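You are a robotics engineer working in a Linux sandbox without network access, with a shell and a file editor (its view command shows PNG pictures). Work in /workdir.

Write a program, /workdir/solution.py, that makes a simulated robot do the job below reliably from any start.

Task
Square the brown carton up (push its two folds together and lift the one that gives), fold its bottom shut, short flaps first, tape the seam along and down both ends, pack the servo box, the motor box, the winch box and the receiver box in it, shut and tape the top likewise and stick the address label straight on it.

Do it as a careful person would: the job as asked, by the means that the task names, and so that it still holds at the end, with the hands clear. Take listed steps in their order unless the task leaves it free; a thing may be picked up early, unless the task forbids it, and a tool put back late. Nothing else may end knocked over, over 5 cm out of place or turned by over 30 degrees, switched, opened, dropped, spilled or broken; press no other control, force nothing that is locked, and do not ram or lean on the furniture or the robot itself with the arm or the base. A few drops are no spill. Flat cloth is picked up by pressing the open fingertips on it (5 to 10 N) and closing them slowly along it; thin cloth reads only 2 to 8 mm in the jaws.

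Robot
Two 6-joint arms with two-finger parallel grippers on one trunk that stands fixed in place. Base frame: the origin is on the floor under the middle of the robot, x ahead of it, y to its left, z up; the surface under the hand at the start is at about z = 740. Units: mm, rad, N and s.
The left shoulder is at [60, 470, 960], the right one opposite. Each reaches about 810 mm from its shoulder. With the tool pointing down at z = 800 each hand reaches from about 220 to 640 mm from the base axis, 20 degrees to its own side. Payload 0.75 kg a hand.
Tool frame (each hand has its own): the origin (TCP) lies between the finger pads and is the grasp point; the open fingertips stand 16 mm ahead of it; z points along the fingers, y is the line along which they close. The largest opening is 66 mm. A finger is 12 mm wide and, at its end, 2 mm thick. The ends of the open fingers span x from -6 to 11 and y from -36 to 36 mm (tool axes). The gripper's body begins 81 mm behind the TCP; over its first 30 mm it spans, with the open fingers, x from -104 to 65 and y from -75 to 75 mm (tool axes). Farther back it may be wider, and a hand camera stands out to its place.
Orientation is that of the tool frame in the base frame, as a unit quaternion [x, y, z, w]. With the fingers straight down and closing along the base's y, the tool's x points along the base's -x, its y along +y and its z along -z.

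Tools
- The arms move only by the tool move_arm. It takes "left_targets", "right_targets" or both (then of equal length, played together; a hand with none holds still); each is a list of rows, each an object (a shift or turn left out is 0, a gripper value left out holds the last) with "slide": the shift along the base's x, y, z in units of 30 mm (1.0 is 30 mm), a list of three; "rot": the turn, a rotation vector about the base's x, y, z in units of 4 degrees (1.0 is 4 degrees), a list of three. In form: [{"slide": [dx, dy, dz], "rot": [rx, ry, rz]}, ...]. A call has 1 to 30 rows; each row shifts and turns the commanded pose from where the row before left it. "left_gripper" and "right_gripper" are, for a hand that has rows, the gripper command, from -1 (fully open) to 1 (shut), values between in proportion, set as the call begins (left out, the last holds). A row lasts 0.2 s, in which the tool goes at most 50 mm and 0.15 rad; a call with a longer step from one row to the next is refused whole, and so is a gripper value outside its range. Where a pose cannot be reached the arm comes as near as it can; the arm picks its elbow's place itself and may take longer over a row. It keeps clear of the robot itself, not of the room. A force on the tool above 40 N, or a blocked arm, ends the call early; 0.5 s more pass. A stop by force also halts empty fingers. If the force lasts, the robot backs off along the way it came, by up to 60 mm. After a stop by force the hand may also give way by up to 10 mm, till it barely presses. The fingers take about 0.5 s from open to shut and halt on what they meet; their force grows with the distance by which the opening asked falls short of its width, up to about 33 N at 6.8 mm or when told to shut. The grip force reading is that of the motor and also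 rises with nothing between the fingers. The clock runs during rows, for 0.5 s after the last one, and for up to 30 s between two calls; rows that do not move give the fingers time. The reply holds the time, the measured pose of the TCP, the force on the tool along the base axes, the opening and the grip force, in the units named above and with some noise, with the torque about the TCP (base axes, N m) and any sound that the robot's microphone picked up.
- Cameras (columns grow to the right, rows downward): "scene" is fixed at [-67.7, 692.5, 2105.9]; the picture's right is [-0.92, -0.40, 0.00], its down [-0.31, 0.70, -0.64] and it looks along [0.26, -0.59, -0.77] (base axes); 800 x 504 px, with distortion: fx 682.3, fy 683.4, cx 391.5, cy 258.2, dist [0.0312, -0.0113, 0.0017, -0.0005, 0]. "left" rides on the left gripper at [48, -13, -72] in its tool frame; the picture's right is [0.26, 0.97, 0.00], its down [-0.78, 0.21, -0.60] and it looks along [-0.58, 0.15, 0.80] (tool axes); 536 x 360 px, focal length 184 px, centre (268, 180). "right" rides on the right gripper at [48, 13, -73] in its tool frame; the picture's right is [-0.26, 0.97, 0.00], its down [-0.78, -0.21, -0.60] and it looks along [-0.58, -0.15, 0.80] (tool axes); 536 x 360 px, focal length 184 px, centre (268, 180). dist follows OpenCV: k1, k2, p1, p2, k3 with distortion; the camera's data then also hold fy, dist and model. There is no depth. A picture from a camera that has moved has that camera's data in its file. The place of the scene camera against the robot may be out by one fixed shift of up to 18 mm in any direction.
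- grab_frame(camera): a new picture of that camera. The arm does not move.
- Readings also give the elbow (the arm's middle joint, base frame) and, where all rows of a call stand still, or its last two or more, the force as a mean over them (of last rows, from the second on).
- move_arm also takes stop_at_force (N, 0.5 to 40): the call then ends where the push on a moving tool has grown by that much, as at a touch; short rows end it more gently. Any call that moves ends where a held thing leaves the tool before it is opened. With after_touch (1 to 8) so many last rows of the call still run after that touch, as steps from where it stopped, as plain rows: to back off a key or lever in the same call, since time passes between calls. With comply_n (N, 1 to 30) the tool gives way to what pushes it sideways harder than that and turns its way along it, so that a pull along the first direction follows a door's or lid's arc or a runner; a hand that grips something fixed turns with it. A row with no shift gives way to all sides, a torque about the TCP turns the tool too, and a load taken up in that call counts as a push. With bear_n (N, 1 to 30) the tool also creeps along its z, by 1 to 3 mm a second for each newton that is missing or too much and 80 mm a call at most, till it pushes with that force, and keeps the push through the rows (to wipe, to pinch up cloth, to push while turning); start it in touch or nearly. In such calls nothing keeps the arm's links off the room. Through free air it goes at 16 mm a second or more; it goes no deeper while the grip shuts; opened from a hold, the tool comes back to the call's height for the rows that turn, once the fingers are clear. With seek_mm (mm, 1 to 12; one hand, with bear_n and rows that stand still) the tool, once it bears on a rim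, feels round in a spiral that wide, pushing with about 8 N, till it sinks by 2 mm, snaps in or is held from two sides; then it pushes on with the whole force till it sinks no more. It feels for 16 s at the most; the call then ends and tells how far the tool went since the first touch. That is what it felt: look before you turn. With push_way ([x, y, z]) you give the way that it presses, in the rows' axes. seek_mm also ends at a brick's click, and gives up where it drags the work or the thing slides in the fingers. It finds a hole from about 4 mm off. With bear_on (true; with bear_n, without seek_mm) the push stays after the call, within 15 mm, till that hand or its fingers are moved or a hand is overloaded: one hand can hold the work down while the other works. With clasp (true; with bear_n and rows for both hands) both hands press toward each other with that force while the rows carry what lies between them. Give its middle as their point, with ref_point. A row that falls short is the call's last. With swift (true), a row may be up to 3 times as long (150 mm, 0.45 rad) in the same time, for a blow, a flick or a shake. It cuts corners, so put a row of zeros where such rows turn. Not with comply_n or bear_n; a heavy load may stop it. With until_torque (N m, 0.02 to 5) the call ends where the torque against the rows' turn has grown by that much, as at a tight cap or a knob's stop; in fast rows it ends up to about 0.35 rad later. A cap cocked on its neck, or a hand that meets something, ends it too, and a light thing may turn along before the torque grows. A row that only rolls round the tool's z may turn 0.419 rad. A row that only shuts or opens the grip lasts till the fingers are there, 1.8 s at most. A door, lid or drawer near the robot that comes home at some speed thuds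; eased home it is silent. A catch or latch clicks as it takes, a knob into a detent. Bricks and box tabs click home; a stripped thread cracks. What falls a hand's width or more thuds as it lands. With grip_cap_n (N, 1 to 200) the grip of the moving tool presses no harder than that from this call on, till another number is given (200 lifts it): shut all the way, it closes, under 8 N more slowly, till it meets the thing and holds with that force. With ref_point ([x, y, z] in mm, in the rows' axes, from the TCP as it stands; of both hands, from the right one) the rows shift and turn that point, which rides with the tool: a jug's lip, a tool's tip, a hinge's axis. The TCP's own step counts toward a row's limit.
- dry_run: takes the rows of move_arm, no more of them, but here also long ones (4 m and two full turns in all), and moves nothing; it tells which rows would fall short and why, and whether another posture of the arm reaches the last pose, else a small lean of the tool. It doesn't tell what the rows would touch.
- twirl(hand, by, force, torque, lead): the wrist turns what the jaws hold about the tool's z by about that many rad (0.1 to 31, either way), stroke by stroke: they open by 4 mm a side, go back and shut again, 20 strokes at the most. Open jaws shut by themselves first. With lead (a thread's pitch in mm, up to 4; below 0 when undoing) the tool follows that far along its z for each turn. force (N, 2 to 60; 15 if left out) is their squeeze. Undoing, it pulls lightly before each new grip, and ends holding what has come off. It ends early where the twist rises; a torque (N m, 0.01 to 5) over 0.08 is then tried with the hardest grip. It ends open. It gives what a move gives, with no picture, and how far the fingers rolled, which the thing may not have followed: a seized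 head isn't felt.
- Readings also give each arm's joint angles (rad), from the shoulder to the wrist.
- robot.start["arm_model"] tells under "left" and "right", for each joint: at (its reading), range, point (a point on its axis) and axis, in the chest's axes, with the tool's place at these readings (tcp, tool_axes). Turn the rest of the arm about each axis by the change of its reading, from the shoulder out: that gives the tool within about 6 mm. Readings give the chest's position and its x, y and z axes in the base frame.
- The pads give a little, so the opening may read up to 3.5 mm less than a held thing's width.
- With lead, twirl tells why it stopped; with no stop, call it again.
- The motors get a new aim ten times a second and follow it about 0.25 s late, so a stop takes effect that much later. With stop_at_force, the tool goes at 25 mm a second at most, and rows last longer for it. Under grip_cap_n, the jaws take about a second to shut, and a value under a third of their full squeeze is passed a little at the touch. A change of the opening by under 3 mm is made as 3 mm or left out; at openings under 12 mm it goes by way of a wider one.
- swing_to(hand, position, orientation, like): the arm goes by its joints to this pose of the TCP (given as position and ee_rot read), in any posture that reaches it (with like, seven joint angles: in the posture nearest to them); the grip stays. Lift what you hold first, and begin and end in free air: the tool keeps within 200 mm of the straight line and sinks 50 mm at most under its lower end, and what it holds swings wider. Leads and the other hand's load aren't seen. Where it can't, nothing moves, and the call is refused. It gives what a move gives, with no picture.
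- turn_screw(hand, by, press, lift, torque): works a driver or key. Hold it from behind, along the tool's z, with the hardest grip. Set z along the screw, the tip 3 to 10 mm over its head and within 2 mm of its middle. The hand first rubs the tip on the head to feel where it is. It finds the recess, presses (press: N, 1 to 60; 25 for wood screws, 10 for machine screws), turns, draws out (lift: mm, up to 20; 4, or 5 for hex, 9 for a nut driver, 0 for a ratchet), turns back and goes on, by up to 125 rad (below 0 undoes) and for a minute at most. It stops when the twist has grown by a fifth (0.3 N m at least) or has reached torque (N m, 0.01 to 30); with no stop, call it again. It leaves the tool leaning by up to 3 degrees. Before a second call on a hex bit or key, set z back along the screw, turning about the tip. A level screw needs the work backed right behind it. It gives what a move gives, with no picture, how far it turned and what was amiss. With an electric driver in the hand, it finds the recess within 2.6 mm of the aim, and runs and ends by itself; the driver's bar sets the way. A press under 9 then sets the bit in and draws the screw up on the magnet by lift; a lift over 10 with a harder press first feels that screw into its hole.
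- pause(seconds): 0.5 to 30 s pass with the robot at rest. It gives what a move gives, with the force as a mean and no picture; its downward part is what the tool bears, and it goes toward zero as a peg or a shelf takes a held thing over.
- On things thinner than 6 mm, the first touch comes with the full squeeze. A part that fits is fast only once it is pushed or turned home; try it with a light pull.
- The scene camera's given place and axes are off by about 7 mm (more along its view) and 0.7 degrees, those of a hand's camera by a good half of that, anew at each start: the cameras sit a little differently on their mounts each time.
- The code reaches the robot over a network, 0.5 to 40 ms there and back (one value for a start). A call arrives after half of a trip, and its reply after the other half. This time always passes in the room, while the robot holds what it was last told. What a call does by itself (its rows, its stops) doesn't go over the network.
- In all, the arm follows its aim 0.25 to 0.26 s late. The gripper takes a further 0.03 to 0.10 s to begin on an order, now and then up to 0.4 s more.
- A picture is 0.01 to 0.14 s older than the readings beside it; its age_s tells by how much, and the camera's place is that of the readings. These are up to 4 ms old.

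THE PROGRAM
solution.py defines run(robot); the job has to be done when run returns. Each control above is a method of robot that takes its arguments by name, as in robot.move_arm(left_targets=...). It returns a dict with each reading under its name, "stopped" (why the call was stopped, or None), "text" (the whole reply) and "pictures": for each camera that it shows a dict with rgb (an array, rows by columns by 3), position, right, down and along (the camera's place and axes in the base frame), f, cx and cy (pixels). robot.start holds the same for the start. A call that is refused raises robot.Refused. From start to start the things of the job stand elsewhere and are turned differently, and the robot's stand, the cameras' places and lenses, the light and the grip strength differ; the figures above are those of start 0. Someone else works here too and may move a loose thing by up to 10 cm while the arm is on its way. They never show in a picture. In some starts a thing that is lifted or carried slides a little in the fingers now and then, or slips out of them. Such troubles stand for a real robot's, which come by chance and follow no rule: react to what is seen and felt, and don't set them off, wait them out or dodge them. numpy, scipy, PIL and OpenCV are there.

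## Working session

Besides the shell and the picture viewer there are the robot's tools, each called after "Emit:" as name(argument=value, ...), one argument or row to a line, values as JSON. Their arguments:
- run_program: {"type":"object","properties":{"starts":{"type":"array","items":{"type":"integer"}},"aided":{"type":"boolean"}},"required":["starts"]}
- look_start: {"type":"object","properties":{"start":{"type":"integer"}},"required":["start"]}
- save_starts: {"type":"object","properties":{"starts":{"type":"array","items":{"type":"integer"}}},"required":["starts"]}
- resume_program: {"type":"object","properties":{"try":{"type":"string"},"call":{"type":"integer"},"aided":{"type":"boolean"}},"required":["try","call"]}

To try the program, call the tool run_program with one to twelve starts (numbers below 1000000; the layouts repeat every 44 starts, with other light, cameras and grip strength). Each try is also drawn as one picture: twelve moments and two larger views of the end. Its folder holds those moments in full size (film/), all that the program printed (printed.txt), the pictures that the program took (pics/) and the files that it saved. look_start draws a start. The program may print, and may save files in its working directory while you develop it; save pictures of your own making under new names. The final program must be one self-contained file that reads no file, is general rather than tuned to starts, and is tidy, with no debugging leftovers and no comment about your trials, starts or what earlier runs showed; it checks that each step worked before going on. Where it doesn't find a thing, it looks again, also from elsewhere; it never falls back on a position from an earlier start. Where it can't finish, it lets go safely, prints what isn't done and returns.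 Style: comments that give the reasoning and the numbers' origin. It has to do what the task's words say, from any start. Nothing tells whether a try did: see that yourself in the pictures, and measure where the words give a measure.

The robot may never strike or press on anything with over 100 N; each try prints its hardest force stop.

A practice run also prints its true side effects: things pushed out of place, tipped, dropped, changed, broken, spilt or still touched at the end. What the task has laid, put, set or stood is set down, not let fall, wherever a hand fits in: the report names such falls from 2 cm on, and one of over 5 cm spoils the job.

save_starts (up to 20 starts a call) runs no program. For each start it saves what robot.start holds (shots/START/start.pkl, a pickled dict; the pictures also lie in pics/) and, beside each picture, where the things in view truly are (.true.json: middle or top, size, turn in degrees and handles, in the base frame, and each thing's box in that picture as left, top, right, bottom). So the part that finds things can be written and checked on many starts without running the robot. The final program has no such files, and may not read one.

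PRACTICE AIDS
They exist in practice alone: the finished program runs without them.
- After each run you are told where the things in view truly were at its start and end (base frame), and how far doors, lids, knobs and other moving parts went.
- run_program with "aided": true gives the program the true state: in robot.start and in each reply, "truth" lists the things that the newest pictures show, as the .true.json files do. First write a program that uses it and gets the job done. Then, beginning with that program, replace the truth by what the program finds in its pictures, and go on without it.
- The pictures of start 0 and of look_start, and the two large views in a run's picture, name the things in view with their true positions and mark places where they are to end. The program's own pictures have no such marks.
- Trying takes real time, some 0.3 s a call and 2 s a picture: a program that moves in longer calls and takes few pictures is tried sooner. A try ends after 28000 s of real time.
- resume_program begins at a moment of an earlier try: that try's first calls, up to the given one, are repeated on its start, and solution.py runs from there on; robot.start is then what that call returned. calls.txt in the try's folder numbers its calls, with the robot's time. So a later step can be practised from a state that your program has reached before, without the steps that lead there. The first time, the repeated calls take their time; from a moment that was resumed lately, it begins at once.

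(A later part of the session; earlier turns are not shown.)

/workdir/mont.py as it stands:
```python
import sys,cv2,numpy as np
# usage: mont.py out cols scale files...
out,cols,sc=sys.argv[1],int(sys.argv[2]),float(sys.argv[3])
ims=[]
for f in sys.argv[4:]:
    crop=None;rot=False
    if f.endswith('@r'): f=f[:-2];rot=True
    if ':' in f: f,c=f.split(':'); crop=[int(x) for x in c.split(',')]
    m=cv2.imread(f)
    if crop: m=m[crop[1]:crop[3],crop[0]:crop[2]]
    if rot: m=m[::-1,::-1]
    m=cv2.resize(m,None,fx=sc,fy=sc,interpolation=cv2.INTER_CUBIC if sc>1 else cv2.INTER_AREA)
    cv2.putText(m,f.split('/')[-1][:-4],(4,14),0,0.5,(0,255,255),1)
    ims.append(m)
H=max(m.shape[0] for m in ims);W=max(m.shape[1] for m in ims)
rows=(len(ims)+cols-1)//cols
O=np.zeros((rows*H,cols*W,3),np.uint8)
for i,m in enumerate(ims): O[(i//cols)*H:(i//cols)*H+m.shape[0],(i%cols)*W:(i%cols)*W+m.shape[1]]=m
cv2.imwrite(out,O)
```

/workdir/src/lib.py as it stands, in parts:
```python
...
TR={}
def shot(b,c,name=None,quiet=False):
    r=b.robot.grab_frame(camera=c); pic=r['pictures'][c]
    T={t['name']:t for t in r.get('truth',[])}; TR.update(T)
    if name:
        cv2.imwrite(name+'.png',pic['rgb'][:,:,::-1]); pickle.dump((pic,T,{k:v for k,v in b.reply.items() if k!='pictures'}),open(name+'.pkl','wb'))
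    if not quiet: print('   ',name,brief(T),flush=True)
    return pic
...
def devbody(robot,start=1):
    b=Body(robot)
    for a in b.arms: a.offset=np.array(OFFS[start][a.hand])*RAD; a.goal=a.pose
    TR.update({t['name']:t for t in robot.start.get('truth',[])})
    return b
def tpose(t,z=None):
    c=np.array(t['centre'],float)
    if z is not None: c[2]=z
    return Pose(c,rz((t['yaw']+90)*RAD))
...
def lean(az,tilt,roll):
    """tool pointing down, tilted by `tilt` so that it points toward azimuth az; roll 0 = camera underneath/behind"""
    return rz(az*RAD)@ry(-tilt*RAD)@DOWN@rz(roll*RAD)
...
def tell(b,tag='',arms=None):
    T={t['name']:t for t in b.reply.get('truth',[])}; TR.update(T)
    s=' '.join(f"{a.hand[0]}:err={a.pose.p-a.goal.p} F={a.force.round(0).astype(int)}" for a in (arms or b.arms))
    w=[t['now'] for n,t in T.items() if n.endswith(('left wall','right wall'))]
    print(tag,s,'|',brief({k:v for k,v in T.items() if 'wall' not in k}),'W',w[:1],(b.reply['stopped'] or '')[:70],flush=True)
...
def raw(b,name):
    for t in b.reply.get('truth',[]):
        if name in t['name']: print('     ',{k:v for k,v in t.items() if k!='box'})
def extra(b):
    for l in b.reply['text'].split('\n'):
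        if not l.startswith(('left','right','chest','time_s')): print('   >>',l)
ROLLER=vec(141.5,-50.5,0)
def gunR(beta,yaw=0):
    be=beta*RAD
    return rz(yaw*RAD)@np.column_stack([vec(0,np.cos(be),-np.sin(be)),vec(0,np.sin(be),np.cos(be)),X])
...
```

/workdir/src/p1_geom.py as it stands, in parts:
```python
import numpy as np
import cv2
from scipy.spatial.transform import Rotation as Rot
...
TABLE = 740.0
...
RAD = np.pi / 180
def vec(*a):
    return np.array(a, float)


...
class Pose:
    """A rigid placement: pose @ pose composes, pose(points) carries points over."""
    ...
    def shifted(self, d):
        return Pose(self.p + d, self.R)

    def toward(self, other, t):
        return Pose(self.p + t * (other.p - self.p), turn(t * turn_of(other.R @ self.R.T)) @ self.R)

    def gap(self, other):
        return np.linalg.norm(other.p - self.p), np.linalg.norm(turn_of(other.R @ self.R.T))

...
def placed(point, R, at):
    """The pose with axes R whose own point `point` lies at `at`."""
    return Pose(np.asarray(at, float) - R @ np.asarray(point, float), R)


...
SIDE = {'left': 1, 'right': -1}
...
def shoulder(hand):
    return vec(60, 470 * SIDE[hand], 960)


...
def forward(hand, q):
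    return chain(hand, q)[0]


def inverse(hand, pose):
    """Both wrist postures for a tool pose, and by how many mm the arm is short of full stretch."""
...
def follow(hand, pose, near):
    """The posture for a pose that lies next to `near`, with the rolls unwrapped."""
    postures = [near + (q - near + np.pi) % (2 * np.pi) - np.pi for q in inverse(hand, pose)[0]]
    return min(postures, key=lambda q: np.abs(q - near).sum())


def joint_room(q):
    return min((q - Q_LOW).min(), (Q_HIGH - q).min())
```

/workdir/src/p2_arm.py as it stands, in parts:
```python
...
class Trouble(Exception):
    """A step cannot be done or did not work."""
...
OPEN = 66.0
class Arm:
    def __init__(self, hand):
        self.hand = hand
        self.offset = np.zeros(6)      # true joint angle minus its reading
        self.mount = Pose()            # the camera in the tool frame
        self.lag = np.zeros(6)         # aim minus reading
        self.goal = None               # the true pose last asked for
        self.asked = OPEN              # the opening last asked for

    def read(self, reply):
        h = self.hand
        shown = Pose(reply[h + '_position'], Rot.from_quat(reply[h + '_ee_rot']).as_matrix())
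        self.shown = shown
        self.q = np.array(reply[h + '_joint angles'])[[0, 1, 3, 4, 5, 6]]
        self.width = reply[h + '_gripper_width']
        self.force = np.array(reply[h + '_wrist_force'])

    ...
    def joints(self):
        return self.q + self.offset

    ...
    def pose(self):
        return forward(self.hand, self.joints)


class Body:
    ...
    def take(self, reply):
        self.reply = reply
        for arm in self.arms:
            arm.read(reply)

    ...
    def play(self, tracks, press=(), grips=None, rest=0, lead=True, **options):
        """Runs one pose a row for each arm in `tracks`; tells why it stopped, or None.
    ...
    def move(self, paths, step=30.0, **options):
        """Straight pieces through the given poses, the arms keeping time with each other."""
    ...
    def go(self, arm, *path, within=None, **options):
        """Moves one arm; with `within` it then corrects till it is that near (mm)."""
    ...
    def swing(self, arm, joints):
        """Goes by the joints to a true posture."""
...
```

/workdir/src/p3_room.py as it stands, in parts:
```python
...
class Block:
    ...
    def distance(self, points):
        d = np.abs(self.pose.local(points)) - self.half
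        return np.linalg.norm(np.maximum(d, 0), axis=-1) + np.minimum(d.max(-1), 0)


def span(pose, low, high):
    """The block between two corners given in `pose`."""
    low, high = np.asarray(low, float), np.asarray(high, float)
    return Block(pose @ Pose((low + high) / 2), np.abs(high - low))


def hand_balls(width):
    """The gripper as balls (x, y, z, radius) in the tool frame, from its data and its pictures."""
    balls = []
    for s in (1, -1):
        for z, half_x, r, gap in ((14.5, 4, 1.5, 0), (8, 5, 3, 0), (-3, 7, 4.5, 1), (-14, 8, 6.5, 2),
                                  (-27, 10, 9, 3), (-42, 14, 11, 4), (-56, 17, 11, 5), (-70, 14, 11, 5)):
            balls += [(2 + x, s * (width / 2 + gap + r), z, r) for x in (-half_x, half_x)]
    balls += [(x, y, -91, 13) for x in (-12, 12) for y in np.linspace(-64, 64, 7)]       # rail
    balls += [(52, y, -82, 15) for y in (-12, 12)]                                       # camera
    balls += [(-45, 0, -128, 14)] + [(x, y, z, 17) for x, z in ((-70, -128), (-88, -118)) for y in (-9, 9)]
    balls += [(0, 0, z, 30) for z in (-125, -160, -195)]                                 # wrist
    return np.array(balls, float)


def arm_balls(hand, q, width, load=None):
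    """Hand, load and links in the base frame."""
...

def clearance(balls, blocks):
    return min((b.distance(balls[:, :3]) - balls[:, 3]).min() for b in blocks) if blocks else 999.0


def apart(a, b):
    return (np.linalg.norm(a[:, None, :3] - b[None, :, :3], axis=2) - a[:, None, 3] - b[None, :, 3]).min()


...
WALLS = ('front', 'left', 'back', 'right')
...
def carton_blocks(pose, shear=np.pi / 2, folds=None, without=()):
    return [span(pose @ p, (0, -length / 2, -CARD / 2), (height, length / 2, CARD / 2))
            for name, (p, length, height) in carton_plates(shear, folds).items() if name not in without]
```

View /workdir/v/m.png

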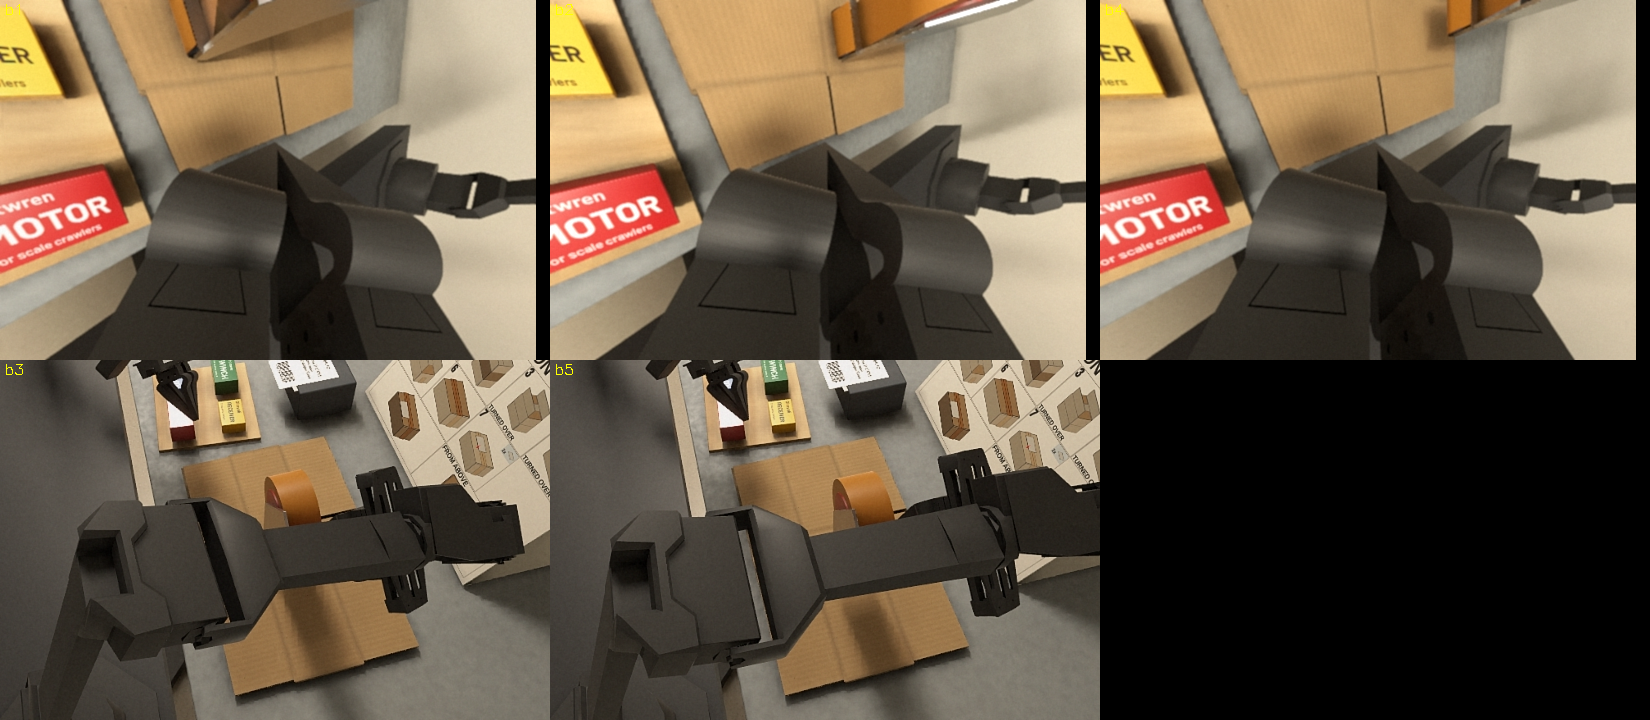

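```bash
cd /workdir; cat > solution.py <<'EOF'
import sys; sys.path.insert(0,'/workdir/src')
from lib import *
def run(robot):
    b=devbody(robot); L,Rt=b.left,b.right
    C=Pose([395,-148,740])
    GH=Rt.pose.inv()@Pose([460,-133,989],rz(1*RAD)@ry(56*RAD))
    tool=lambda be,at,yaw=0: placed(ROLLER,gunR(be,yaw),C(at))@GH.inv()
    def chk(P): q=follow('right',P,Rt.joints); print('room',round(joint_room(q),2),round(inverse('right',P)[1]))
    # along the long flap's edge
    be=45
    b.go(Rt,tool(90,[-120,-70,100]),tool(be,[-120,-70,50]),within=2,step=20); chk(Rt.goal)
    b.go(Rt,tool(be,[-120,-70,-5]),step=5,press=[Rt]); b.take(robot.pause(seconds=2))
    b.go(Rt,tool(be,[-120,-230,-5]),step=10,press=[Rt]); print(Rt.force,Rt.pose.p-Rt.goal.p,Rt.width); extra(b); raw(b,'gun')
    b.go(Rt,tool(be,[-120,-230,80]),step=10); shot(b,'scene','b0'); shot(b,'left','b1',True)
    be=85
    b.go(Rt,tool(be,[20,35,80],-90),tool(be,[20,35,40],-90),within=2,step=20); chk(Rt.goal)
    b.go(Rt,tool(be,[20,35,0],-90),step=5,press=[Rt]); b.take(robot.pause(seconds=2)); raw(b,'gun')
    b.go(Rt,tool(be,[-100,35,0],-90),step=10,press=[Rt]); print(Rt.force,Rt.pose.p-Rt.goal.p,Rt.width); extra(b); raw(b,'gun')
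    b.go(Rt,tool(be,[-100,35,80],-90),step=10); shot(b,'scene','b2'); shot(b,'left','b3',True)
EOF
```

```text
(no output)
```

Emit:
resume_program(
  try="013_start1",
  call=19,
  aided=true,
)

```text
start 1: the program ran to its end; ended at 61 s after 20 calls; force stops 0; side effects: post gun is still touched; picture: runs/016_start1/film.png
truly, at the start (base frame, mm): brown carton middle [395.0, -148.0, 742.0], turned -90.0 degrees; servo box middle [289.0, 159.0, 765.0], turned -96.0 degrees; brown carton inside top [350.0, -148.0, 828.0], turned -90.0 degrees; motor box middle [279.0, 59.0, 769.0], turned -96.0 degrees; winch box middle [382.0, 149.0, 767.0], turned -96.0 degrees; receiver box middle [372.0, 50.0, 761.0], turned -96.0 degrees; address label middle [519.0, 82.0, 815.0], turned -90.0 degrees; goods board middle [331.0, 104.0, 744.0], turned -96.0 degrees; brown carton back wall middle [395.0, -318.0, 752.0], turned to 178.0 degrees (shut 90.0, open 0.0); brown carton back bottom flap middle [301.0, -318.0, 752.0], turned to 0.0 degrees (shut 90.0, open 0.0); brown carton left wall middle [395.0, -113.0, 749.0], turned to 2.0 degrees (shut 90.0, open 0.0); brown carton front bottom flap middle [301.0, -148.0, 742.0], turned to 0.0 degrees (shut 90.0, open 0.0); brown carton left bottom flap middle [305.0, -113.0, 749.0], turned to 0.0 degrees (shut 90.0, open 0.0); brown carton right wall middle [395.0, -353.0, 745.0], turned to 2.0 degrees (shut 90.0, open 0.0); brown carton right bottom flap middle [305.0, -353.0, 745.0], turned to -0.0 degrees (shut 90.0, open 0.0); brown carton back top flap middle [489.0, -318.0, 752.0], turned to 0.0 degrees (shut 90.0, open 0.0)
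truly, at the end (base frame, mm): brown carton middle [395.0, -148.0, 742.0], turned -90.0 degrees; servo box middle [289.0, 159.0, 765.0], turned -96.0 degrees; brown carton inside top [350.0, -148.0, 828.0], turned -90.0 degrees; motor box middle [279.0, 59.0, 769.0], turned -96.0 degrees; winch box middle [382.0, 149.0, 767.0], turned -96.0 degrees; receiver box middle [372.0, 50.0, 761.0], turned -96.0 degrees; address label middle [519.0, 82.0, 815.0], turned -90.0 degrees; red tape gun middle [338.0, -112.0, 976.0], turned -3.0 degrees; brown carton left bottom flap middle [305.0, -113.0, 748.0], turned to 0.3 degrees (shut 90.0, open 0.0); brown carton front bottom flap middle [301.0, -148.0, 742.0], turned to 0.0 degrees (shut 90.0, open 0.0); brown carton left wall middle [395.0, -113.0, 749.0], turned to 2.0 degrees (shut 90.0, open 0.0); goods board middle [331.0, 104.0, 744.0], turned -96.0 degrees; brown carton left top flap middle [485.0, -113.0, 749.0], turned to 0.0 degrees (shut 90.0, open 0.0); brown carton front top flap middle [489.0, -148.0, 742.0], turned to 0.1 degrees (shut 90.0, open 0.0); label feeder middle [545.0, 82.0, 777.0], turned -90.0 degrees; brown carton back bottom flap middle [301.0, -318.0, 751.0], turned to 0.4 degrees (shut 90.0, open 0.0)
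truly, parts that move: brown carton back wall turns from 90 (shut) to 0 (open) degrees: 178 at the start, 178 to 178 on the way, 178 at the end; brown carton back bottom flap turns from 90 (shut) to 0 (open) degrees: 0 at the start, 0 to 0.4 on the way, 0.4 at the end; brown carton left wall turns from 90 (shut) to 0 (open) degrees: 2 at the start, 2 to 2 on the way, 2 at the end; brown carton front bottom flap turns from 90 (shut) to 0 (open) degrees: 0 at the start, 0 to 0 on the way, 0 at the end; brown carton left bottom flap turns from 90 (shut) to 0 (open) degrees: 0 at the start, 0 to 0.5 on the way, 0.3 at the end; brown carton right wall turns from 90 (shut) to 0 (open) degrees: 2 at the start, 2 to 2 on the way, 2 at the end; brown carton right bottom flap turns from 90 (shut) to 0 (open) degrees: -0 at the start, -0.1 to -0 on the way, -0 at the end; brown carton back top flap turns from 90 (shut) to 0 (open) degrees: 0 at the start, 0 to 0 on the way, 0 at the end
room 0.44 249
[-7.3  5.  -0.7] [3.4 0.7 4.5] 22.6
      {'name': 'red tape gun', 'centre': [276.0, -429.0, 889.0], 'size': [307.0, 125.0, 58.0], 'yaw': 91.0, 'tilt': 91, 'foot_top_z': [745.0, 1032.0], 'handles': [[277.0, -514.0, 932.0]]}
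    b0 carton [395, -148, 742] y-90 t0 | pe gun [276, -437, 960] y92 t91 | BBF=0 FBF=-0 LBF=0 FTF=0 LTF=0 LW=2 
room 0.97 120
      {'name': 'red tape gun', 'centre': [454.0, -105.0, 908.0], 'size': [307.0, 125.0, 58.0], 'yaw': 19.0, 'tilt': 92, 'foot_top_z': [748.0, 1067.0], 'handles': [[428.0, -108.0, 999.0]]}
[8.  6.1 6.4] [ 1.9  0.6 23.8] 21.8
      {'name': 'red tape gun', 'centre': [341.0, -111.0, 909.0], 'size': [307.0, 125.0, 58.0], 'yaw': 10.0, 'tilt': 91, 'foot_top_z': [749.0, 1069.0], 'handles': [[313.0, -112.0, 1000.0]]}
    b2 carton [395, -148, 742] y-90 t0 | pe gun [338, -112, 976] y-3 t90 | BBF=0 FBF=0 LBF=0 FTF=0 LTF=0 LW=2
```

```bash
cd /workdir; R=$(ls -d runs/* | tail -1); python3 mont.py v/m.png 2 1.0 $R/b1.png $R/b3.png $R/b0.png:150,144,700,504 $R/b2.png:150,144,700,504
```

```text
(no output)
```

View /workdir/v/m.png

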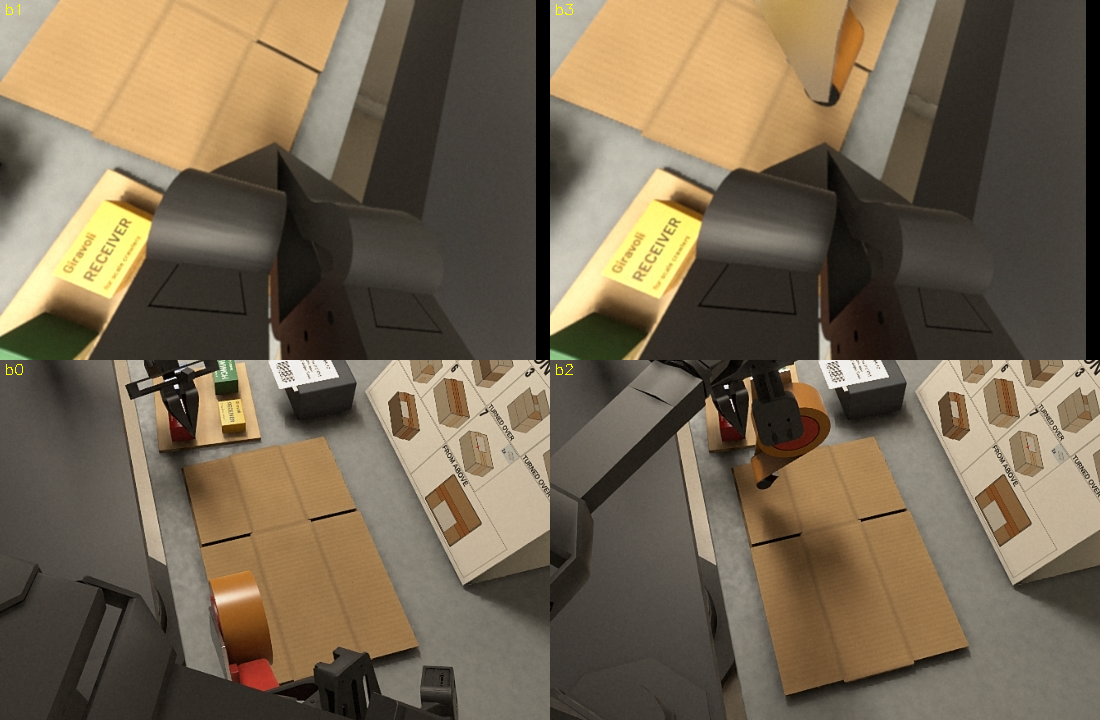

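```bash
cd /workdir
python3 - <<'EOF'
import re
s=open('src/p3_room.py').read()
s=s.replace('''def clearance(balls, blocks):
    return min((b.distance(balls[:, :3]) - balls[:, 3]).min() for b in blocks) if blocks else 999.0
''','''class Blocks:
    """Many blocks, asked at once."""

    def __init__(self, blocks):
        self.R = np.array([b.pose.R for b in blocks])
        self.p = np.array([b.pose.p @ b.pose.R for b in blocks])[:, None]
        self.half = np.array([b.half for b in blocks])[:, None]

    def clearance(self, balls):
        d = np.abs(balls[:, :3] @ self.R - self.p) - self.half
        return (np.sqrt((np.maximum(d, 0) ** 2).sum(-1)) + np.minimum(d.max(-1), 0) - balls[:, 3]).min()


def clearance(balls, blocks):
    return Blocks(blocks).clearance(balls) if blocks else 999.0
''')
s=s.replace('def hand_balls(width):','@lru_cache(maxsize=None)\ndef hand_balls(width):')
open('src/p3_room.py','w').write(s)
s=open('src/p1_geom.py').read()
s=s.replace('import numpy as np\n','from functools import lru_cache\n\nimport numpy as np\n',1)
open('src/p1_geom.py','w').write(s)
s=open('src/p2_arm.py').read()
s=s.replace("        self.asked = OPEN              # the opening last asked for\n","        self.asked = OPEN              # the opening last asked for\n        self.load = None               # balls round what it holds, in the tool frame\n")
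open('src/p2_arm.py','w').write(s)
EOF
cat > src/p4_plan.py <<'EOF'

# ---------------------------------------------------------------- finding a way

def postures(hand, pose, room=0.1):
    """The postures that reach a pose with some room to the joints' stops."""
    both, slack = inverse(hand, pose)
    return [q for q in both if joint_room(q) > room] if slack > 4 else []


def traced(hand, q, poses, room=0.06):
    """The postures along poses, starting next to q; None if the arm cannot follow them."""
    track = []
    for pose in poses:
        before, q = q, follow(hand, pose, q)
        if inverse(hand, pose)[1] < 3 or joint_room(q) < room or (track and np.abs(q - before).max() > 0.9):
            return None
        track.append(q)
    return track


def between(poses, step=25.0):
    """The poses with more of them put in between."""
    out = [poses[0]]
    for a, b in zip(poses, poses[1:]):
        d, angle = a.gap(b)
        n = int(np.ceil(max(1, d / step, angle * 200 / step)))
        out += [a.toward(b, (i + 1) / n) for i in range(n)]
    return out


class Space:
    """How clear an arm's postures are of the things, the table and the other arm."""

    def __init__(self, body, arm, blocks):
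        other = body.other(arm)
        self.hand, self.width, self.load = arm.hand, round(arm.width), arm.load
        self.other = arm_balls(other.hand, other.joints, round(other.width), other.load)
        self.blocks = Blocks(list(blocks) + [span(Pose(), (-400, -1200, 600), (1400, 1200, TABLE))]
                             + [span(Pose(shoulder(h)), (-100, -75, -250), (60, 75, -70)) for h in SIDE])

    def room(self, q):
        balls = arm_balls(self.hand, q, self.width, self.load)
        return min(self.blocks.clearance(balls), apart(balls, self.other) - 10)

    def free(self, a, b, need):
        """Whether the straight way in the joints keeps the clearance that `need` asks for."""
        n = int(np.abs(b - a) @ REACH / 18) + 2
        steps = (a + t * (b - a) for t in np.random.default_rng(0).permutation(np.linspace(0, 1, n)))
        return all(self.room(q) >= need(q) for q in steps)

    def way(self, a, b, margin):
        """Postures from a to b. Near ends that are tight themselves the margin is eased."""
        ends = [(q, self.room(q) - 1.5) for q in (a, b)]

        def need(q):
            return min([margin] + [r + 0.08 * max(0, np.abs(q - e) @ REACH - 30) for e, r in ends])

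        rng = np.random.default_rng(1)
        trees = [[(a, None)], [(b, None)]]
        path = [a, b] if self.free(a, b, need) else None
        for k in range(2500):
            if path:
                break
            mine, theirs = trees[k % 2], trees[1 - k % 2]
            aim = mine[rng.integers(len(mine))][0] + rng.normal(size=6) * rng.choice([25, 60, 130]) / REACH
            if k % 3 == 0:
                here = forward(self.hand, mine[-1][0])
                aim = follow(self.hand, here.shifted(Z * rng.uniform(20, 120) - here.R[:, 2] * rng.uniform(0, 60)),
                             mine[-1][0])
            near = min(mine, key=lambda node: np.abs(node[0] - aim) @ REACH)
            if joint_room(aim) < 0.1 or not self.free(near[0], aim, need):
                continue
            mine.append((aim, near))
            meet = min(theirs, key=lambda node: np.abs(node[0] - aim) @ REACH)
            if self.free(aim, meet[0], need):
                halves = [[], []]
                for half, node in zip(halves, (mine[-1], meet)):
                    while node:
                        half.append(node[0])
                        node = node[1]
                path = (halves[0][::-1] + halves[1])[::1 if k % 2 == 0 else -1]
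        if not path:
            raise Trouble('the %s arm finds no free way' % self.hand)
        short = [0]
        while short[-1] < len(path) - 1:
            i = short[-1]
            short.append(next(j for j in range(len(path) - 1, i, -1)
                              if j == i + 1 or self.free(path[i], path[j], need)))
        return [path[i] for i in short]


# About how far the hand's parts go, in mm, for a radian of each joint.
REACH = vec(550, 550, 450, 180, 250, 110)


def travel(body, arm, goal, blocks, margin=22.0, within=None, step=35.0):
    """Takes the arm round the things to a posture, or to a pose in the nearest posture."""
    if isinstance(goal, Pose):
        choice = postures(arm.hand, goal)
        if not choice:
            raise Trouble('the %s arm cannot reach its place' % arm.hand)
        goal = min(choice, key=lambda q: np.abs(q - arm.joints) @ REACH)
    way = Space(body, arm, blocks).way(arm.joints, goal, margin)
    track = []
    for a, b in zip(way, way[1:]):
        if a[4] * b[4] < 0 or min(abs(a[4]), abs(b[4])) < 0.15:
            # Through a straight wrist the tool's poses do not tell the posture: go by the joints.
            if track:
                body.play({arm: track})
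            track = []
            body.swing(arm, b)
            continue
        poses = [forward(arm.hand, a + t * (b - a)) for t in np.linspace(0, 1, 9)]
        d, angle = np.max([p.gap(n) for p, n in zip(poses, poses[1:])], axis=0) * 8
        n = int(np.ceil(max(1, d / step, angle * 280 / step, np.abs(b - a).max() * 200 / step)))
        track += [forward(arm.hand, a + (b - a) * (i + 1) / n) for i in range(n)]
    stopped = body.play({arm: track}) if track else None
    if stopped:
        raise Trouble('the %s arm met something on its way' % arm.hand)
    if within:
        end = forward(arm.hand, goal)
        if max(np.multiply(arm.pose.gap(end), (1, 150))) > within:
            body.go(arm, end, within=within)
EOF
cat >> src/lib.py <<'EOF'
def ang(n):
    t=TR.get('brown carton '+n); return t['now']*RAD if t else 0.
def tcarton(b=None,C=None):
    if b is not None: TR.update({t['name']:t for t in b.reply.get('truth',[])})
    folds={(w,e):ang(f'{w} {e} flap') for w in WALLS for e in ('top','bottom')}
    return carton_blocks(C or tpose(TR['brown carton'],740),ang('left wall'),folds)
TIP=vec(2,0,16)
def bestR(b,arm,pts,blocks,azs=range(0,360,15),tilts=range(0,91,15),rolls=range(0,360,30),point=TIP,n=3,width=0,show=True,cap=12):
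    S=Space(b,arm,blocks); S.width=width; out=[]
    for t in tilts:
        for az in (azs if t else list(azs)[:1]):
            for r in rolls:
                R=lean(az,t,r); P=[placed(point,R,p) for p in pts]
                for q in postures(arm.hand,P[0]):
                    tr=traced(arm.hand,q,between(P,30))
                    if tr is None or min(abs(x[4]) for x in tr)<.25: continue
                    c=99
                    for x in tr:
                        B=arm_balls(arm.hand,x,width,arm.load); B=B[B[:,3]>5]
                        c=min(c,S.blocks.clearance(B),apart(B,S.other))
                        if c<-5: break
                    out.append((min(c,cap)-np.abs(q-arm.joints)@REACH/500,round(c),(az,t,r),q))
    out.sort(key=lambda o:-o[0])
    if show: print(arm.hand,[(o[1],o[2]) for o in out[:n]])
    return lean(*out[0][2]),out[0][3]
EOF
cat > solution.py <<'EOF'
import sys; sys.path.insert(0,'/workdir/src')
from lib import *
def run(robot):
    b=devbody(robot); L,Rt=b.left,b.right
    C=tpose(TR['brown carton'],740); RM=room()
    RL=lean(-75,35,270); pl=lambda y,z: placed(TIP,RL,C([30,y,z]))
    RR=lean(90,10,90)
    pr=lambda y,z: placed(TIP,RR,C([15,y,z]))
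    b.move({L:[pl(135,150)],Rt:[pr(-305,120)]},grips={L:0,Rt:0})
    b.go(L,pl(128,30),within=2); b.go(Rt,pr(-303,30),within=2)
    b.go(L,pl(125,1),within=2,step=10); b.go(Rt,pr(-301,2),within=2,step=10)
    b.go(Rt,pr(-258,2),step=4,press=[Rt])
    b.go(Rt,*[pr(-260+z*z/340,z) for z in (10,20,30,40,55)],step=4,press=[Rt]); tell(b,'z55',[Rt])
    b.go(Rt,*[pr(-107-170*np.cos(th*RAD),170*np.sin(th*RAD)-10) for th in (30,40,50)],step=6,press=[Rt]); tell(b,'50',[Rt])
    b.go(L,pl(128,40),pl(150,190),step=15)
    for th in (60,70,80,90):
        b.go(Rt,pr(-113-170*np.cos(th*RAD),170*np.sin(th*RAD)-15),step=6,press=[Rt]); tell(b,f'th{th}',[Rt])
    C=tpose(TR['brown carton'],740)
    pts=[C([0,90,200]),C([0,90,176])]
    R,q=bestR(b,L,pts,RM+tcarton(),tilts=(20,30,40,50),azs=range(-120,-30,15))
    travel(b,L,q,RM+tcarton(),within=2)
    b.go(L,placed(TIP,R,C([0,90,168])),step=5,press=[L]); tell(b,'pin',[L])
    b.go(Rt,pr(-140,155),pr(-160,200),step=15); tell(b,'free',[L])
    shot(b,'scene','a0')
EOF
```

```text
(no output)
```

Emit:
run_program(
  starts=[1],
  aided=true,
)

```text
start 1: the program ran to its end; ended at 40 s after 29 calls; force stops 0; side effects: none; picture: runs/017_start1/film.png
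truly, at the start (base frame, mm): brown carton middle [395.0, -148.0, 742.0], turned -90.0 degrees; servo box middle [289.0, 159.0, 765.0], turned -96.0 degrees; brown carton inside top [350.0, -148.0, 828.0], turned -90.0 degrees; motor box middle [279.0, 59.0, 769.0], turned -96.0 degrees; winch box middle [382.0, 149.0, 767.0], turned -96.0 degrees; receiver box middle [372.0, 50.0, 761.0], turned -96.0 degrees; address label middle [519.0, 82.0, 815.0], turned -90.0 degrees; goods board middle [331.0, 104.0, 744.0], turned -96.0 degrees; brown carton back wall middle [395.0, -318.0, 752.0], turned to 178.0 degrees (shut 90.0, open 0.0); brown carton back bottom flap middle [301.0, -318.0, 752.0], turned to 0.0 degrees (shut 90.0, open 0.0); brown carton left wall middle [395.0, -113.0, 749.0], turned to 2.0 degrees (shut 90.0, open 0.0); brown carton front bottom flap middle [301.0, -148.0, 742.0], turned to 0.0 degrees (shut 90.0, open 0.0); brown carton left bottom flap middle [305.0, -113.0, 749.0], turned to 0.0 degrees (shut 90.0, open 0.0); brown carton right wall middle [395.0, -353.0, 745.0], turned to 2.0 degrees (shut 90.0, open 0.0); brown carton right bottom flap middle [305.0, -353.0, 745.0], turned to -0.0 degrees (shut 90.0, open 0.0); brown carton back top flap middle [489.0, -318.0, 752.0], turned to 0.0 degrees (shut 90.0, open 0.0)
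truly, at the end (base frame, mm): brown carton middle [374.0, -64.0, 788.0], turned -75.0 degrees; servo box middle [286.0, 163.0, 765.0], turned -97.0 degrees; brown carton inside top [340.0, -109.0, 868.0], turned -75.0 degrees; motor box middle [275.0, 64.0, 769.0], turned -96.0 degrees; winch box middle [380.0, 152.0, 767.0], turned -97.0 degrees; receiver box middle [367.0, 53.0, 761.0], turned -97.0 degrees; address label middle [519.0, 82.0, 815.0], turned -90.0 degrees; brown carton left wall middle [367.0, -40.0, 845.0], turned to 27.5 degrees (shut 90.0, open 0.0); brown carton left top flap middle [454.0, -16.0, 845.0], turned to 0.0 degrees (shut 90.0, open 0.0); brown carton left bottom flap middle [281.0, -64.0, 845.0], turned to 0.1 degrees (shut 90.0, open 0.0); brown carton back wall middle [419.0, -229.0, 806.0], turned to 152.5 degrees (shut 90.0, open 0.0); brown carton front top flap middle [465.0, -40.0, 789.0], turned to 1.3 degrees (shut 90.0, open 0.0); brown carton back top flap middle [509.0, -205.0, 806.0], turned to 0.0 degrees (shut 90.0, open 0.0); brown carton back bottom flap middle [328.0, -254.0, 806.0], turned to 0.1 degrees (shut 90.0, open 0.0); brown carton front bottom flap middle [284.0, -89.0, 789.0], turned to 1.1 degrees (shut 90.0, open 0.0); goods board middle [327.0, 108.0, 744.0], turned -96.0 degrees
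truly, parts that move: brown carton back wall turns from 90 (shut) to 0 (open) degrees: 178 at the start, 76.7 to 178 on the way, 152.5 at the end; brown carton back bottom flap turns from 90 (shut) to 0 (open) degrees: 0 at the start, 0 to 0.2 on the way, 0.1 at the end; brown carton left wall turns from 90 (shut) to 0 (open) degrees: 2 at the start, 2 to 103.3 on the way, 27.5 at the end; brown carton front bottom flap turns from 90 (shut) to 0 (open) degrees: 0 at the start, 0 to 1.1 on the way, 1.1 at the end; brown carton left bottom flap turns from 90 (shut) to 0 (open) degrees: 0 at the start, 0 to 0.1 on the way, 0.1 at the end; brown carton right wall turns from 90 (shut) to 0 (open) degrees: 2 at the start, 2 to 103.3 on the way, 27.5 at the end; brown carton right bottom flap turns from 90 (shut) to 0 (open) degrees: -0 at the start, -0 to 1.2 on the way, 1.2 at the end; brown carton back top flap turns from 90 (shut) to 0 (open) degrees: 0 at the start, 0 to 0 on the way, 0 at the end
z55 r:err=[  4.8 -19.7   1.1] F=[ -1 -18  -3] | carton [401, -137, 742] y-89 t0 | pe gun [467, -516, 769] y4 t0 | RBF=-0 FTF=0 LTF=0 RTF=-0  W [21.6] 
50 r:err=[ 5.3 -7.7  5.1] F=[ 0 -7 -4] | carton [401, -138, 742] y-89 t0 | LBF=0 RBF=-0 FTF=0 LTF=0 RTF=-0  W [50.0] 
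th60 r:err=[ 5.  -8.   1.3] F=[-1 -3 -6] | carton [414, -106, 844] y-78 t37 | LBF=0 RBF=0 BTF=0 FTF=0 LTF=0 RTF=-0  W [65.7] 
th70 r:err=[ 5.4 -8.9  0.4] F=[-2 -3 -6] | carton [411, -103, 840] y-79 t38 | LBF=0 RBF=0 BTF=0 FTF=0 LTF=0 RTF=-0  W [79.3] 
th80 r:err=[ 5.1 -7.6 -1.6] F=[-9 -6 -1] | carton [406, -98, 835] y-81 t41 | LBF=0 RBF=0 BTF=0 FTF=0 LTF=0 RTF=-0  W [92.0] 
th90 r:err=[ 4.6 -9.1 -2.6] F=[-9 -7 -2] | carton [401, -93, 831] y-83 t44 | LBF=0 RBF=0 BTF=0 FTF=0 LTF=0 RTF=-0  W [103.3] 
left [(22, (-75, 30, 270)), (22, (-90, 30, 270)), (21, (-90, 30, 240))]
pin l:err=[-3.3 -0.9  2.3] F=[ 1 -3  5] | carton [374, -64, 788] y-75 t23 | BBF=0 LBF=0 RBF=1 BTF=0 FTF=1 LTF=0  W [27.5] 
free l:err=[-3.3 -0.7  1.7] F=[ 1 -2  4] | carton [374, -64, 788] y-75 t23 | BBF=0 FBF=1 LBF=0 BTF=0 FTF=1 LTF=0  W [27.5] 
    a0 carton [374, -64, 788] y-75 t23 | BBF=0 FBF=1 LBF=0 BTF=0 FTF=1 LTF=0 BW=152 LW=28
```

```bash
cd /workdir; python3 - <<'EOF'
s=open('solution.py').read()
s=s.replace("    b.go(L,pl(128,40),pl(150,190),step=15)\n","    P=L.pose; b.go(L,P.shifted([0,7,3]),P.shifted([0,12,30]),P.shifted([0,30,190]),step=10)\n")
open('solution.py','w').write(s)
EOF
```

```text
(no output)
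```

Emit:
run_program(
  starts=[1],
  aided=true,
)

```text
start 1: the program ran to its end; ended at 41 s after 28 calls; force stops 0; side effects: none; picture: runs/018_start1/film.png
truly, at the start (base frame, mm): brown carton middle [395.0, -148.0, 742.0], turned -90.0 degrees; servo box middle [289.0, 159.0, 765.0], turned -96.0 degrees; brown carton inside top [350.0, -148.0, 828.0], turned -90.0 degrees; motor box middle [279.0, 59.0, 769.0], turned -96.0 degrees; winch box middle [382.0, 149.0, 767.0], turned -96.0 degrees; receiver box middle [372.0, 50.0, 761.0], turned -96.0 degrees; address label middle [519.0, 82.0, 815.0], turned -90.0 degrees; goods board middle [331.0, 104.0, 744.0], turned -96.0 degrees; brown carton back wall middle [395.0, -318.0, 752.0], turned to 178.0 degrees (shut 90.0, open 0.0); brown carton back bottom flap middle [301.0, -318.0, 752.0], turned to 0.0 degrees (shut 90.0, open 0.0); brown carton left wall middle [395.0, -113.0, 749.0], turned to 2.0 degrees (shut 90.0, open 0.0); brown carton front bottom flap middle [301.0, -148.0, 742.0], turned to 0.0 degrees (shut 90.0, open 0.0); brown carton left bottom flap middle [305.0, -113.0, 749.0], turned to 0.0 degrees (shut 90.0, open 0.0); brown carton right wall middle [395.0, -353.0, 745.0], turned to 2.0 degrees (shut 90.0, open 0.0); brown carton right bottom flap middle [305.0, -353.0, 745.0], turned to -0.0 degrees (shut 90.0, open 0.0); brown carton back top flap middle [489.0, -318.0, 752.0], turned to 0.0 degrees (shut 90.0, open 0.0)
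truly, at the end (base frame, mm): brown carton middle [442.0, -91.0, 769.0], turned -91.0 degrees; servo box middle [280.0, 166.0, 765.0], turned -94.0 degrees; brown carton inside top [397.0, -110.0, 853.0], turned -91.0 degrees; motor box middle [274.0, 67.0, 769.0], turned -94.0 degrees; winch box middle [374.0, 160.0, 767.0], turned -94.0 degrees; receiver box middle [366.0, 62.0, 761.0], turned -94.0 degrees; address label middle [519.0, 82.0, 815.0], turned -90.0 degrees; brown carton left wall middle [442.0, -60.0, 801.0], turned to 13.5 degrees (shut 90.0, open 0.0); brown carton left bottom flap middle [352.0, -58.0, 801.0], turned to -0.0 degrees (shut 90.0, open 0.0); brown carton left top flap middle [532.0, -61.0, 801.0], turned to 0.2 degrees (shut 90.0, open 0.0); brown carton back wall middle [439.0, -262.0, 774.0], turned to 166.5 degrees (shut 90.0, open 0.0); label feeder middle [545.0, 82.0, 777.0], turned -90.0 degrees; brown carton back top flap middle [532.0, -264.0, 774.0], turned to -0.0 degrees (shut 90.0, open 0.0); brown carton front bottom flap middle [348.0, -90.0, 769.0], turned to 0.3 degrees (shut 90.0, open 0.0); brown carton front top flap middle [535.0, -93.0, 769.0], turned to 0.1 degrees (shut 90.0, open 0.0); brown carton back bottom flap middle [345.0, -260.0, 774.0], turned to -0.1 degrees (shut 90.0, open 0.0)
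truly, parts that move: brown carton back wall turns from 90 (shut) to 0 (open) degrees: 178 at the start, 131.9 to 178 on the way, 166.5 at the end; brown carton back bottom flap turns from 90 (shut) to 0 (open) degrees: 0 at the start, -0.2 to 0 on the way, -0.1 at the end; brown carton left wall turns from 90 (shut) to 0 (open) degrees: 2 at the start, 2 to 48.1 on the way, 13.5 at the end; brown carton front bottom flap turns from 90 (shut) to 0 (open) degrees: 0 at the start, 0 to 0.3 on the way, 0.3 at the end; brown carton left bottom flap turns from 90 (shut) to 0 (open) degrees: 0 at the start, 0 to 0 on the way, -0 at the end; brown carton right wall turns from 90 (shut) to 0 (open) degrees: 2 at the start, 2 to 48.1 on the way, 13.5 at the end; brown carton right bottom flap turns from 90 (shut) to 0 (open) degrees: -0 at the start, -0 to 0.9 on the way, 0.9 at the end; brown carton back top flap turns from 90 (shut) to 0 (open) degrees: 0 at the start, 0 to 0 on the way, -0 at the end
z55 r:err=[  3.3 -18.3   2.2] F=[ -2 -17  -3] | carton [396, -136, 742] y-90 t0 | pe gun [467, -516, 769] y4 t0 | RBF=-0 BTF=0 LTF=0 RTF=0  W [21.2] 
50 r:err=[  3.7 -10.6   2.9] F=[-1 -8 -1] | carton [395, -137, 742] y-90 t0 | LBF=0 RBF=-0 BTF=0 LTF=0 RTF=0  W [48.1] 
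th60 r:err=[  3.9 -10.   -0.9] F=[ 0 -1 -7] | carton [442, -91, 769] y-91 t13 | BBF=-0 LBF=-0 RBF=1 BTF=-0 LTF=0 RTF=1  W [13.5] 
th70 r:err=[  2.8 -11.4  -2.6] F=[ 1 -1 -7] | carton [442, -91, 769] y-91 t13 | BBF=-0 LBF=-0 RBF=1 BTF=-0 LTF=0 RTF=1  W [13.5] 
th80 r:err=[  2.5 -11.2  -3.1] F=[-10  -4  -1] | carton [442, -91, 769] y-91 t13 | BBF=-0 LBF=-0 RBF=1 BTF=-0 LTF=0 RTF=1  W [13.5] 
th90 r:err=[  2.3 -10.9  -4.1] F=[-9 -5 -1] | carton [442, -91, 769] y-91 t13 | BBF=-0 LBF=-0 RBF=1 BTF=-0 LTF=0 RTF=1  W [13.5] 
left [(96, (-75, 40, 270)), (96, (-75, 40, 240)), (96, (-75, 40, 300))]
pin l:err=[0.9 1.3 0.3] F=[ 2 -3  5] | carton [442, -91, 769] y-91 t13 | BBF=-0 LBF=-0 RBF=1 BTF=-0 LTF=0  W [13.5] 
free l:err=[ 0.3  1.9 -1. ] F=[ 1 -2  5] | carton [442, -91, 769] y-91 t13 | BBF=-0 FBF=0 LBF=-0 BTF=-0 FTF=0 LTF=0  W [13.5] 
    a0 carton [442, -91, 769] y-91 t13 | BBF=-0 FBF=0 LBF=-0 BTF=-0 FTF=0 LTF=0 BW=166 LW=14
```

```bash
cd /workdir; R=runs/018_start1; cat $R/calls.txt | tr '\n' ';'; ls $R/film; python3 mont.py v/m.png 3 1.3 $(for f in $(ls $R/film/*.png | sed -n '4,9p'); do echo $f:130,50,530,330; done)
```

```text
1 2.7 s move_arm;2 4.1 s move_arm;3 4.8 s move_arm;4 5.5 s move_arm;5 6.2 s move_arm;6 6.9 s move_arm;7 8.1 s move_arm;8 8.8 s move_arm;9 9.5 s move_arm;10 10.6 s move_arm;11 11.3 s move_arm;12 12.0 s move_arm;13 12.8 s move_arm;14 13.5 s move_arm;15 14.6 s move_arm;16 15.3 s move_arm;17 18.0 s move_arm;18 21.8 s move_arm;19 25.1 s move_arm;20 29.8 s move_arm;21 31.1 s move_arm;22 32.6 s move_arm;23 34.2 s move_arm;24 35.7 s move_arm;25 36.8 s move_arm;26 38.7 s move_arm;27 40.8 s move_arm;28 40.8 s grab_frame;00_0s.png
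01_6s.png
02_6s.png
03_11s.png
04_18s.png
05_25s.png
06_25s.png
07_31s.png
08_37s.png
09_41s.png
10_41s.png
11_41s.png
```

View /workdir/v/m.png

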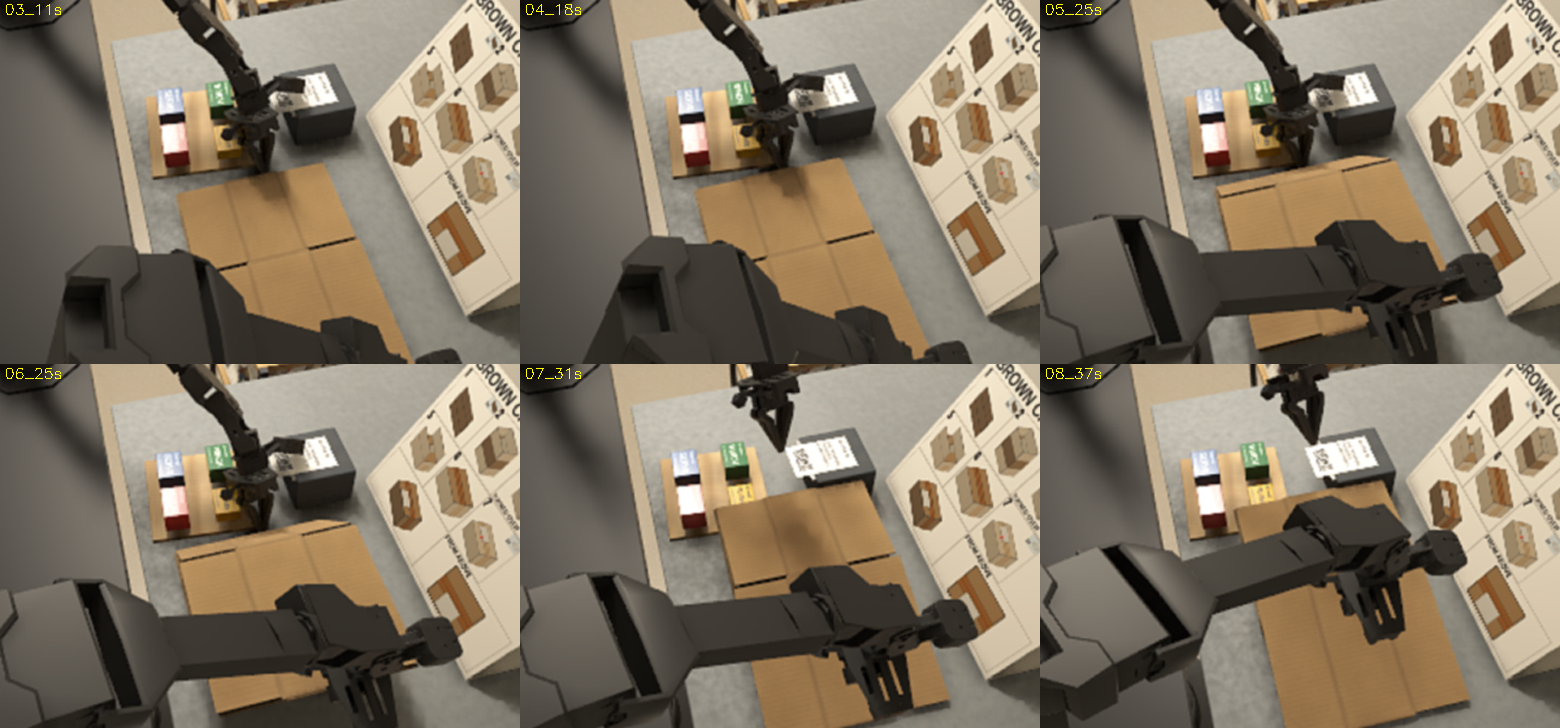

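```bash
cd /workdir; cat runs/011_start1/calls.txt | tr '\n' ';'; cat > solution.py <<'EOF'
import sys; sys.path.insert(0,'/workdir/src')
from lib import *
def run(robot):
    b=devbody(robot); L,Rt=b.left,b.right
    C=Pose([395,-148,740])
    RR=lean(90,10,90)
    pr=lambda y,z: placed(TIP,RR,C([15,y,z]))
    tell(b,'0',[Rt])
    b.take(robot.pause(seconds=30)); b.take(robot.pause(seconds=30)); tell(b,'60s',[Rt])
    for y in (-135,-150,-165,-185,-210,-240):
        b.go(Rt,pr(y,155),step=6); tell(b,f'back{y}',[Rt])
    for k in range(3):
        b.take(robot.pause(seconds=10)); tell(b,'',[Rt])
EOF
```

```text
1 2.7 s move_arm;2 4.1 s move_arm;3 4.8 s move_arm;4 5.5 s move_arm;5 6.2 s move_arm;6 6.9 s move_arm;7 8.1 s move_arm;8 8.8 s move_arm;9 9.5 s move_arm;10 10.6 s move_arm;11 11.3 s move_arm;12 12.0 s move_arm;13 12.8 s move_arm;14 13.5 s move_arm;15 14.6 s move_arm;16 15.3 s move_arm;17 18.0 s move_arm;18 21.8 s move_arm;19 23.1 s move_arm;20 24.6 s move_arm;21 26.1 s move_arm;22 26.1 s grab_frame;23 27.1 s move_arm;24 28.4 s move_arm;25 30.1 s move_arm;26 31.6 s move_arm;27 33.1 s move_arm;28 34.6 s move_arm;29 34.6 s grab_frame;30 36.2 s move_arm;31 37.5 s move_arm;32 39.0 s move_arm;33 40.3 s move_arm;34 45.9 s pause;35 45.9 s grab_frame;
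```

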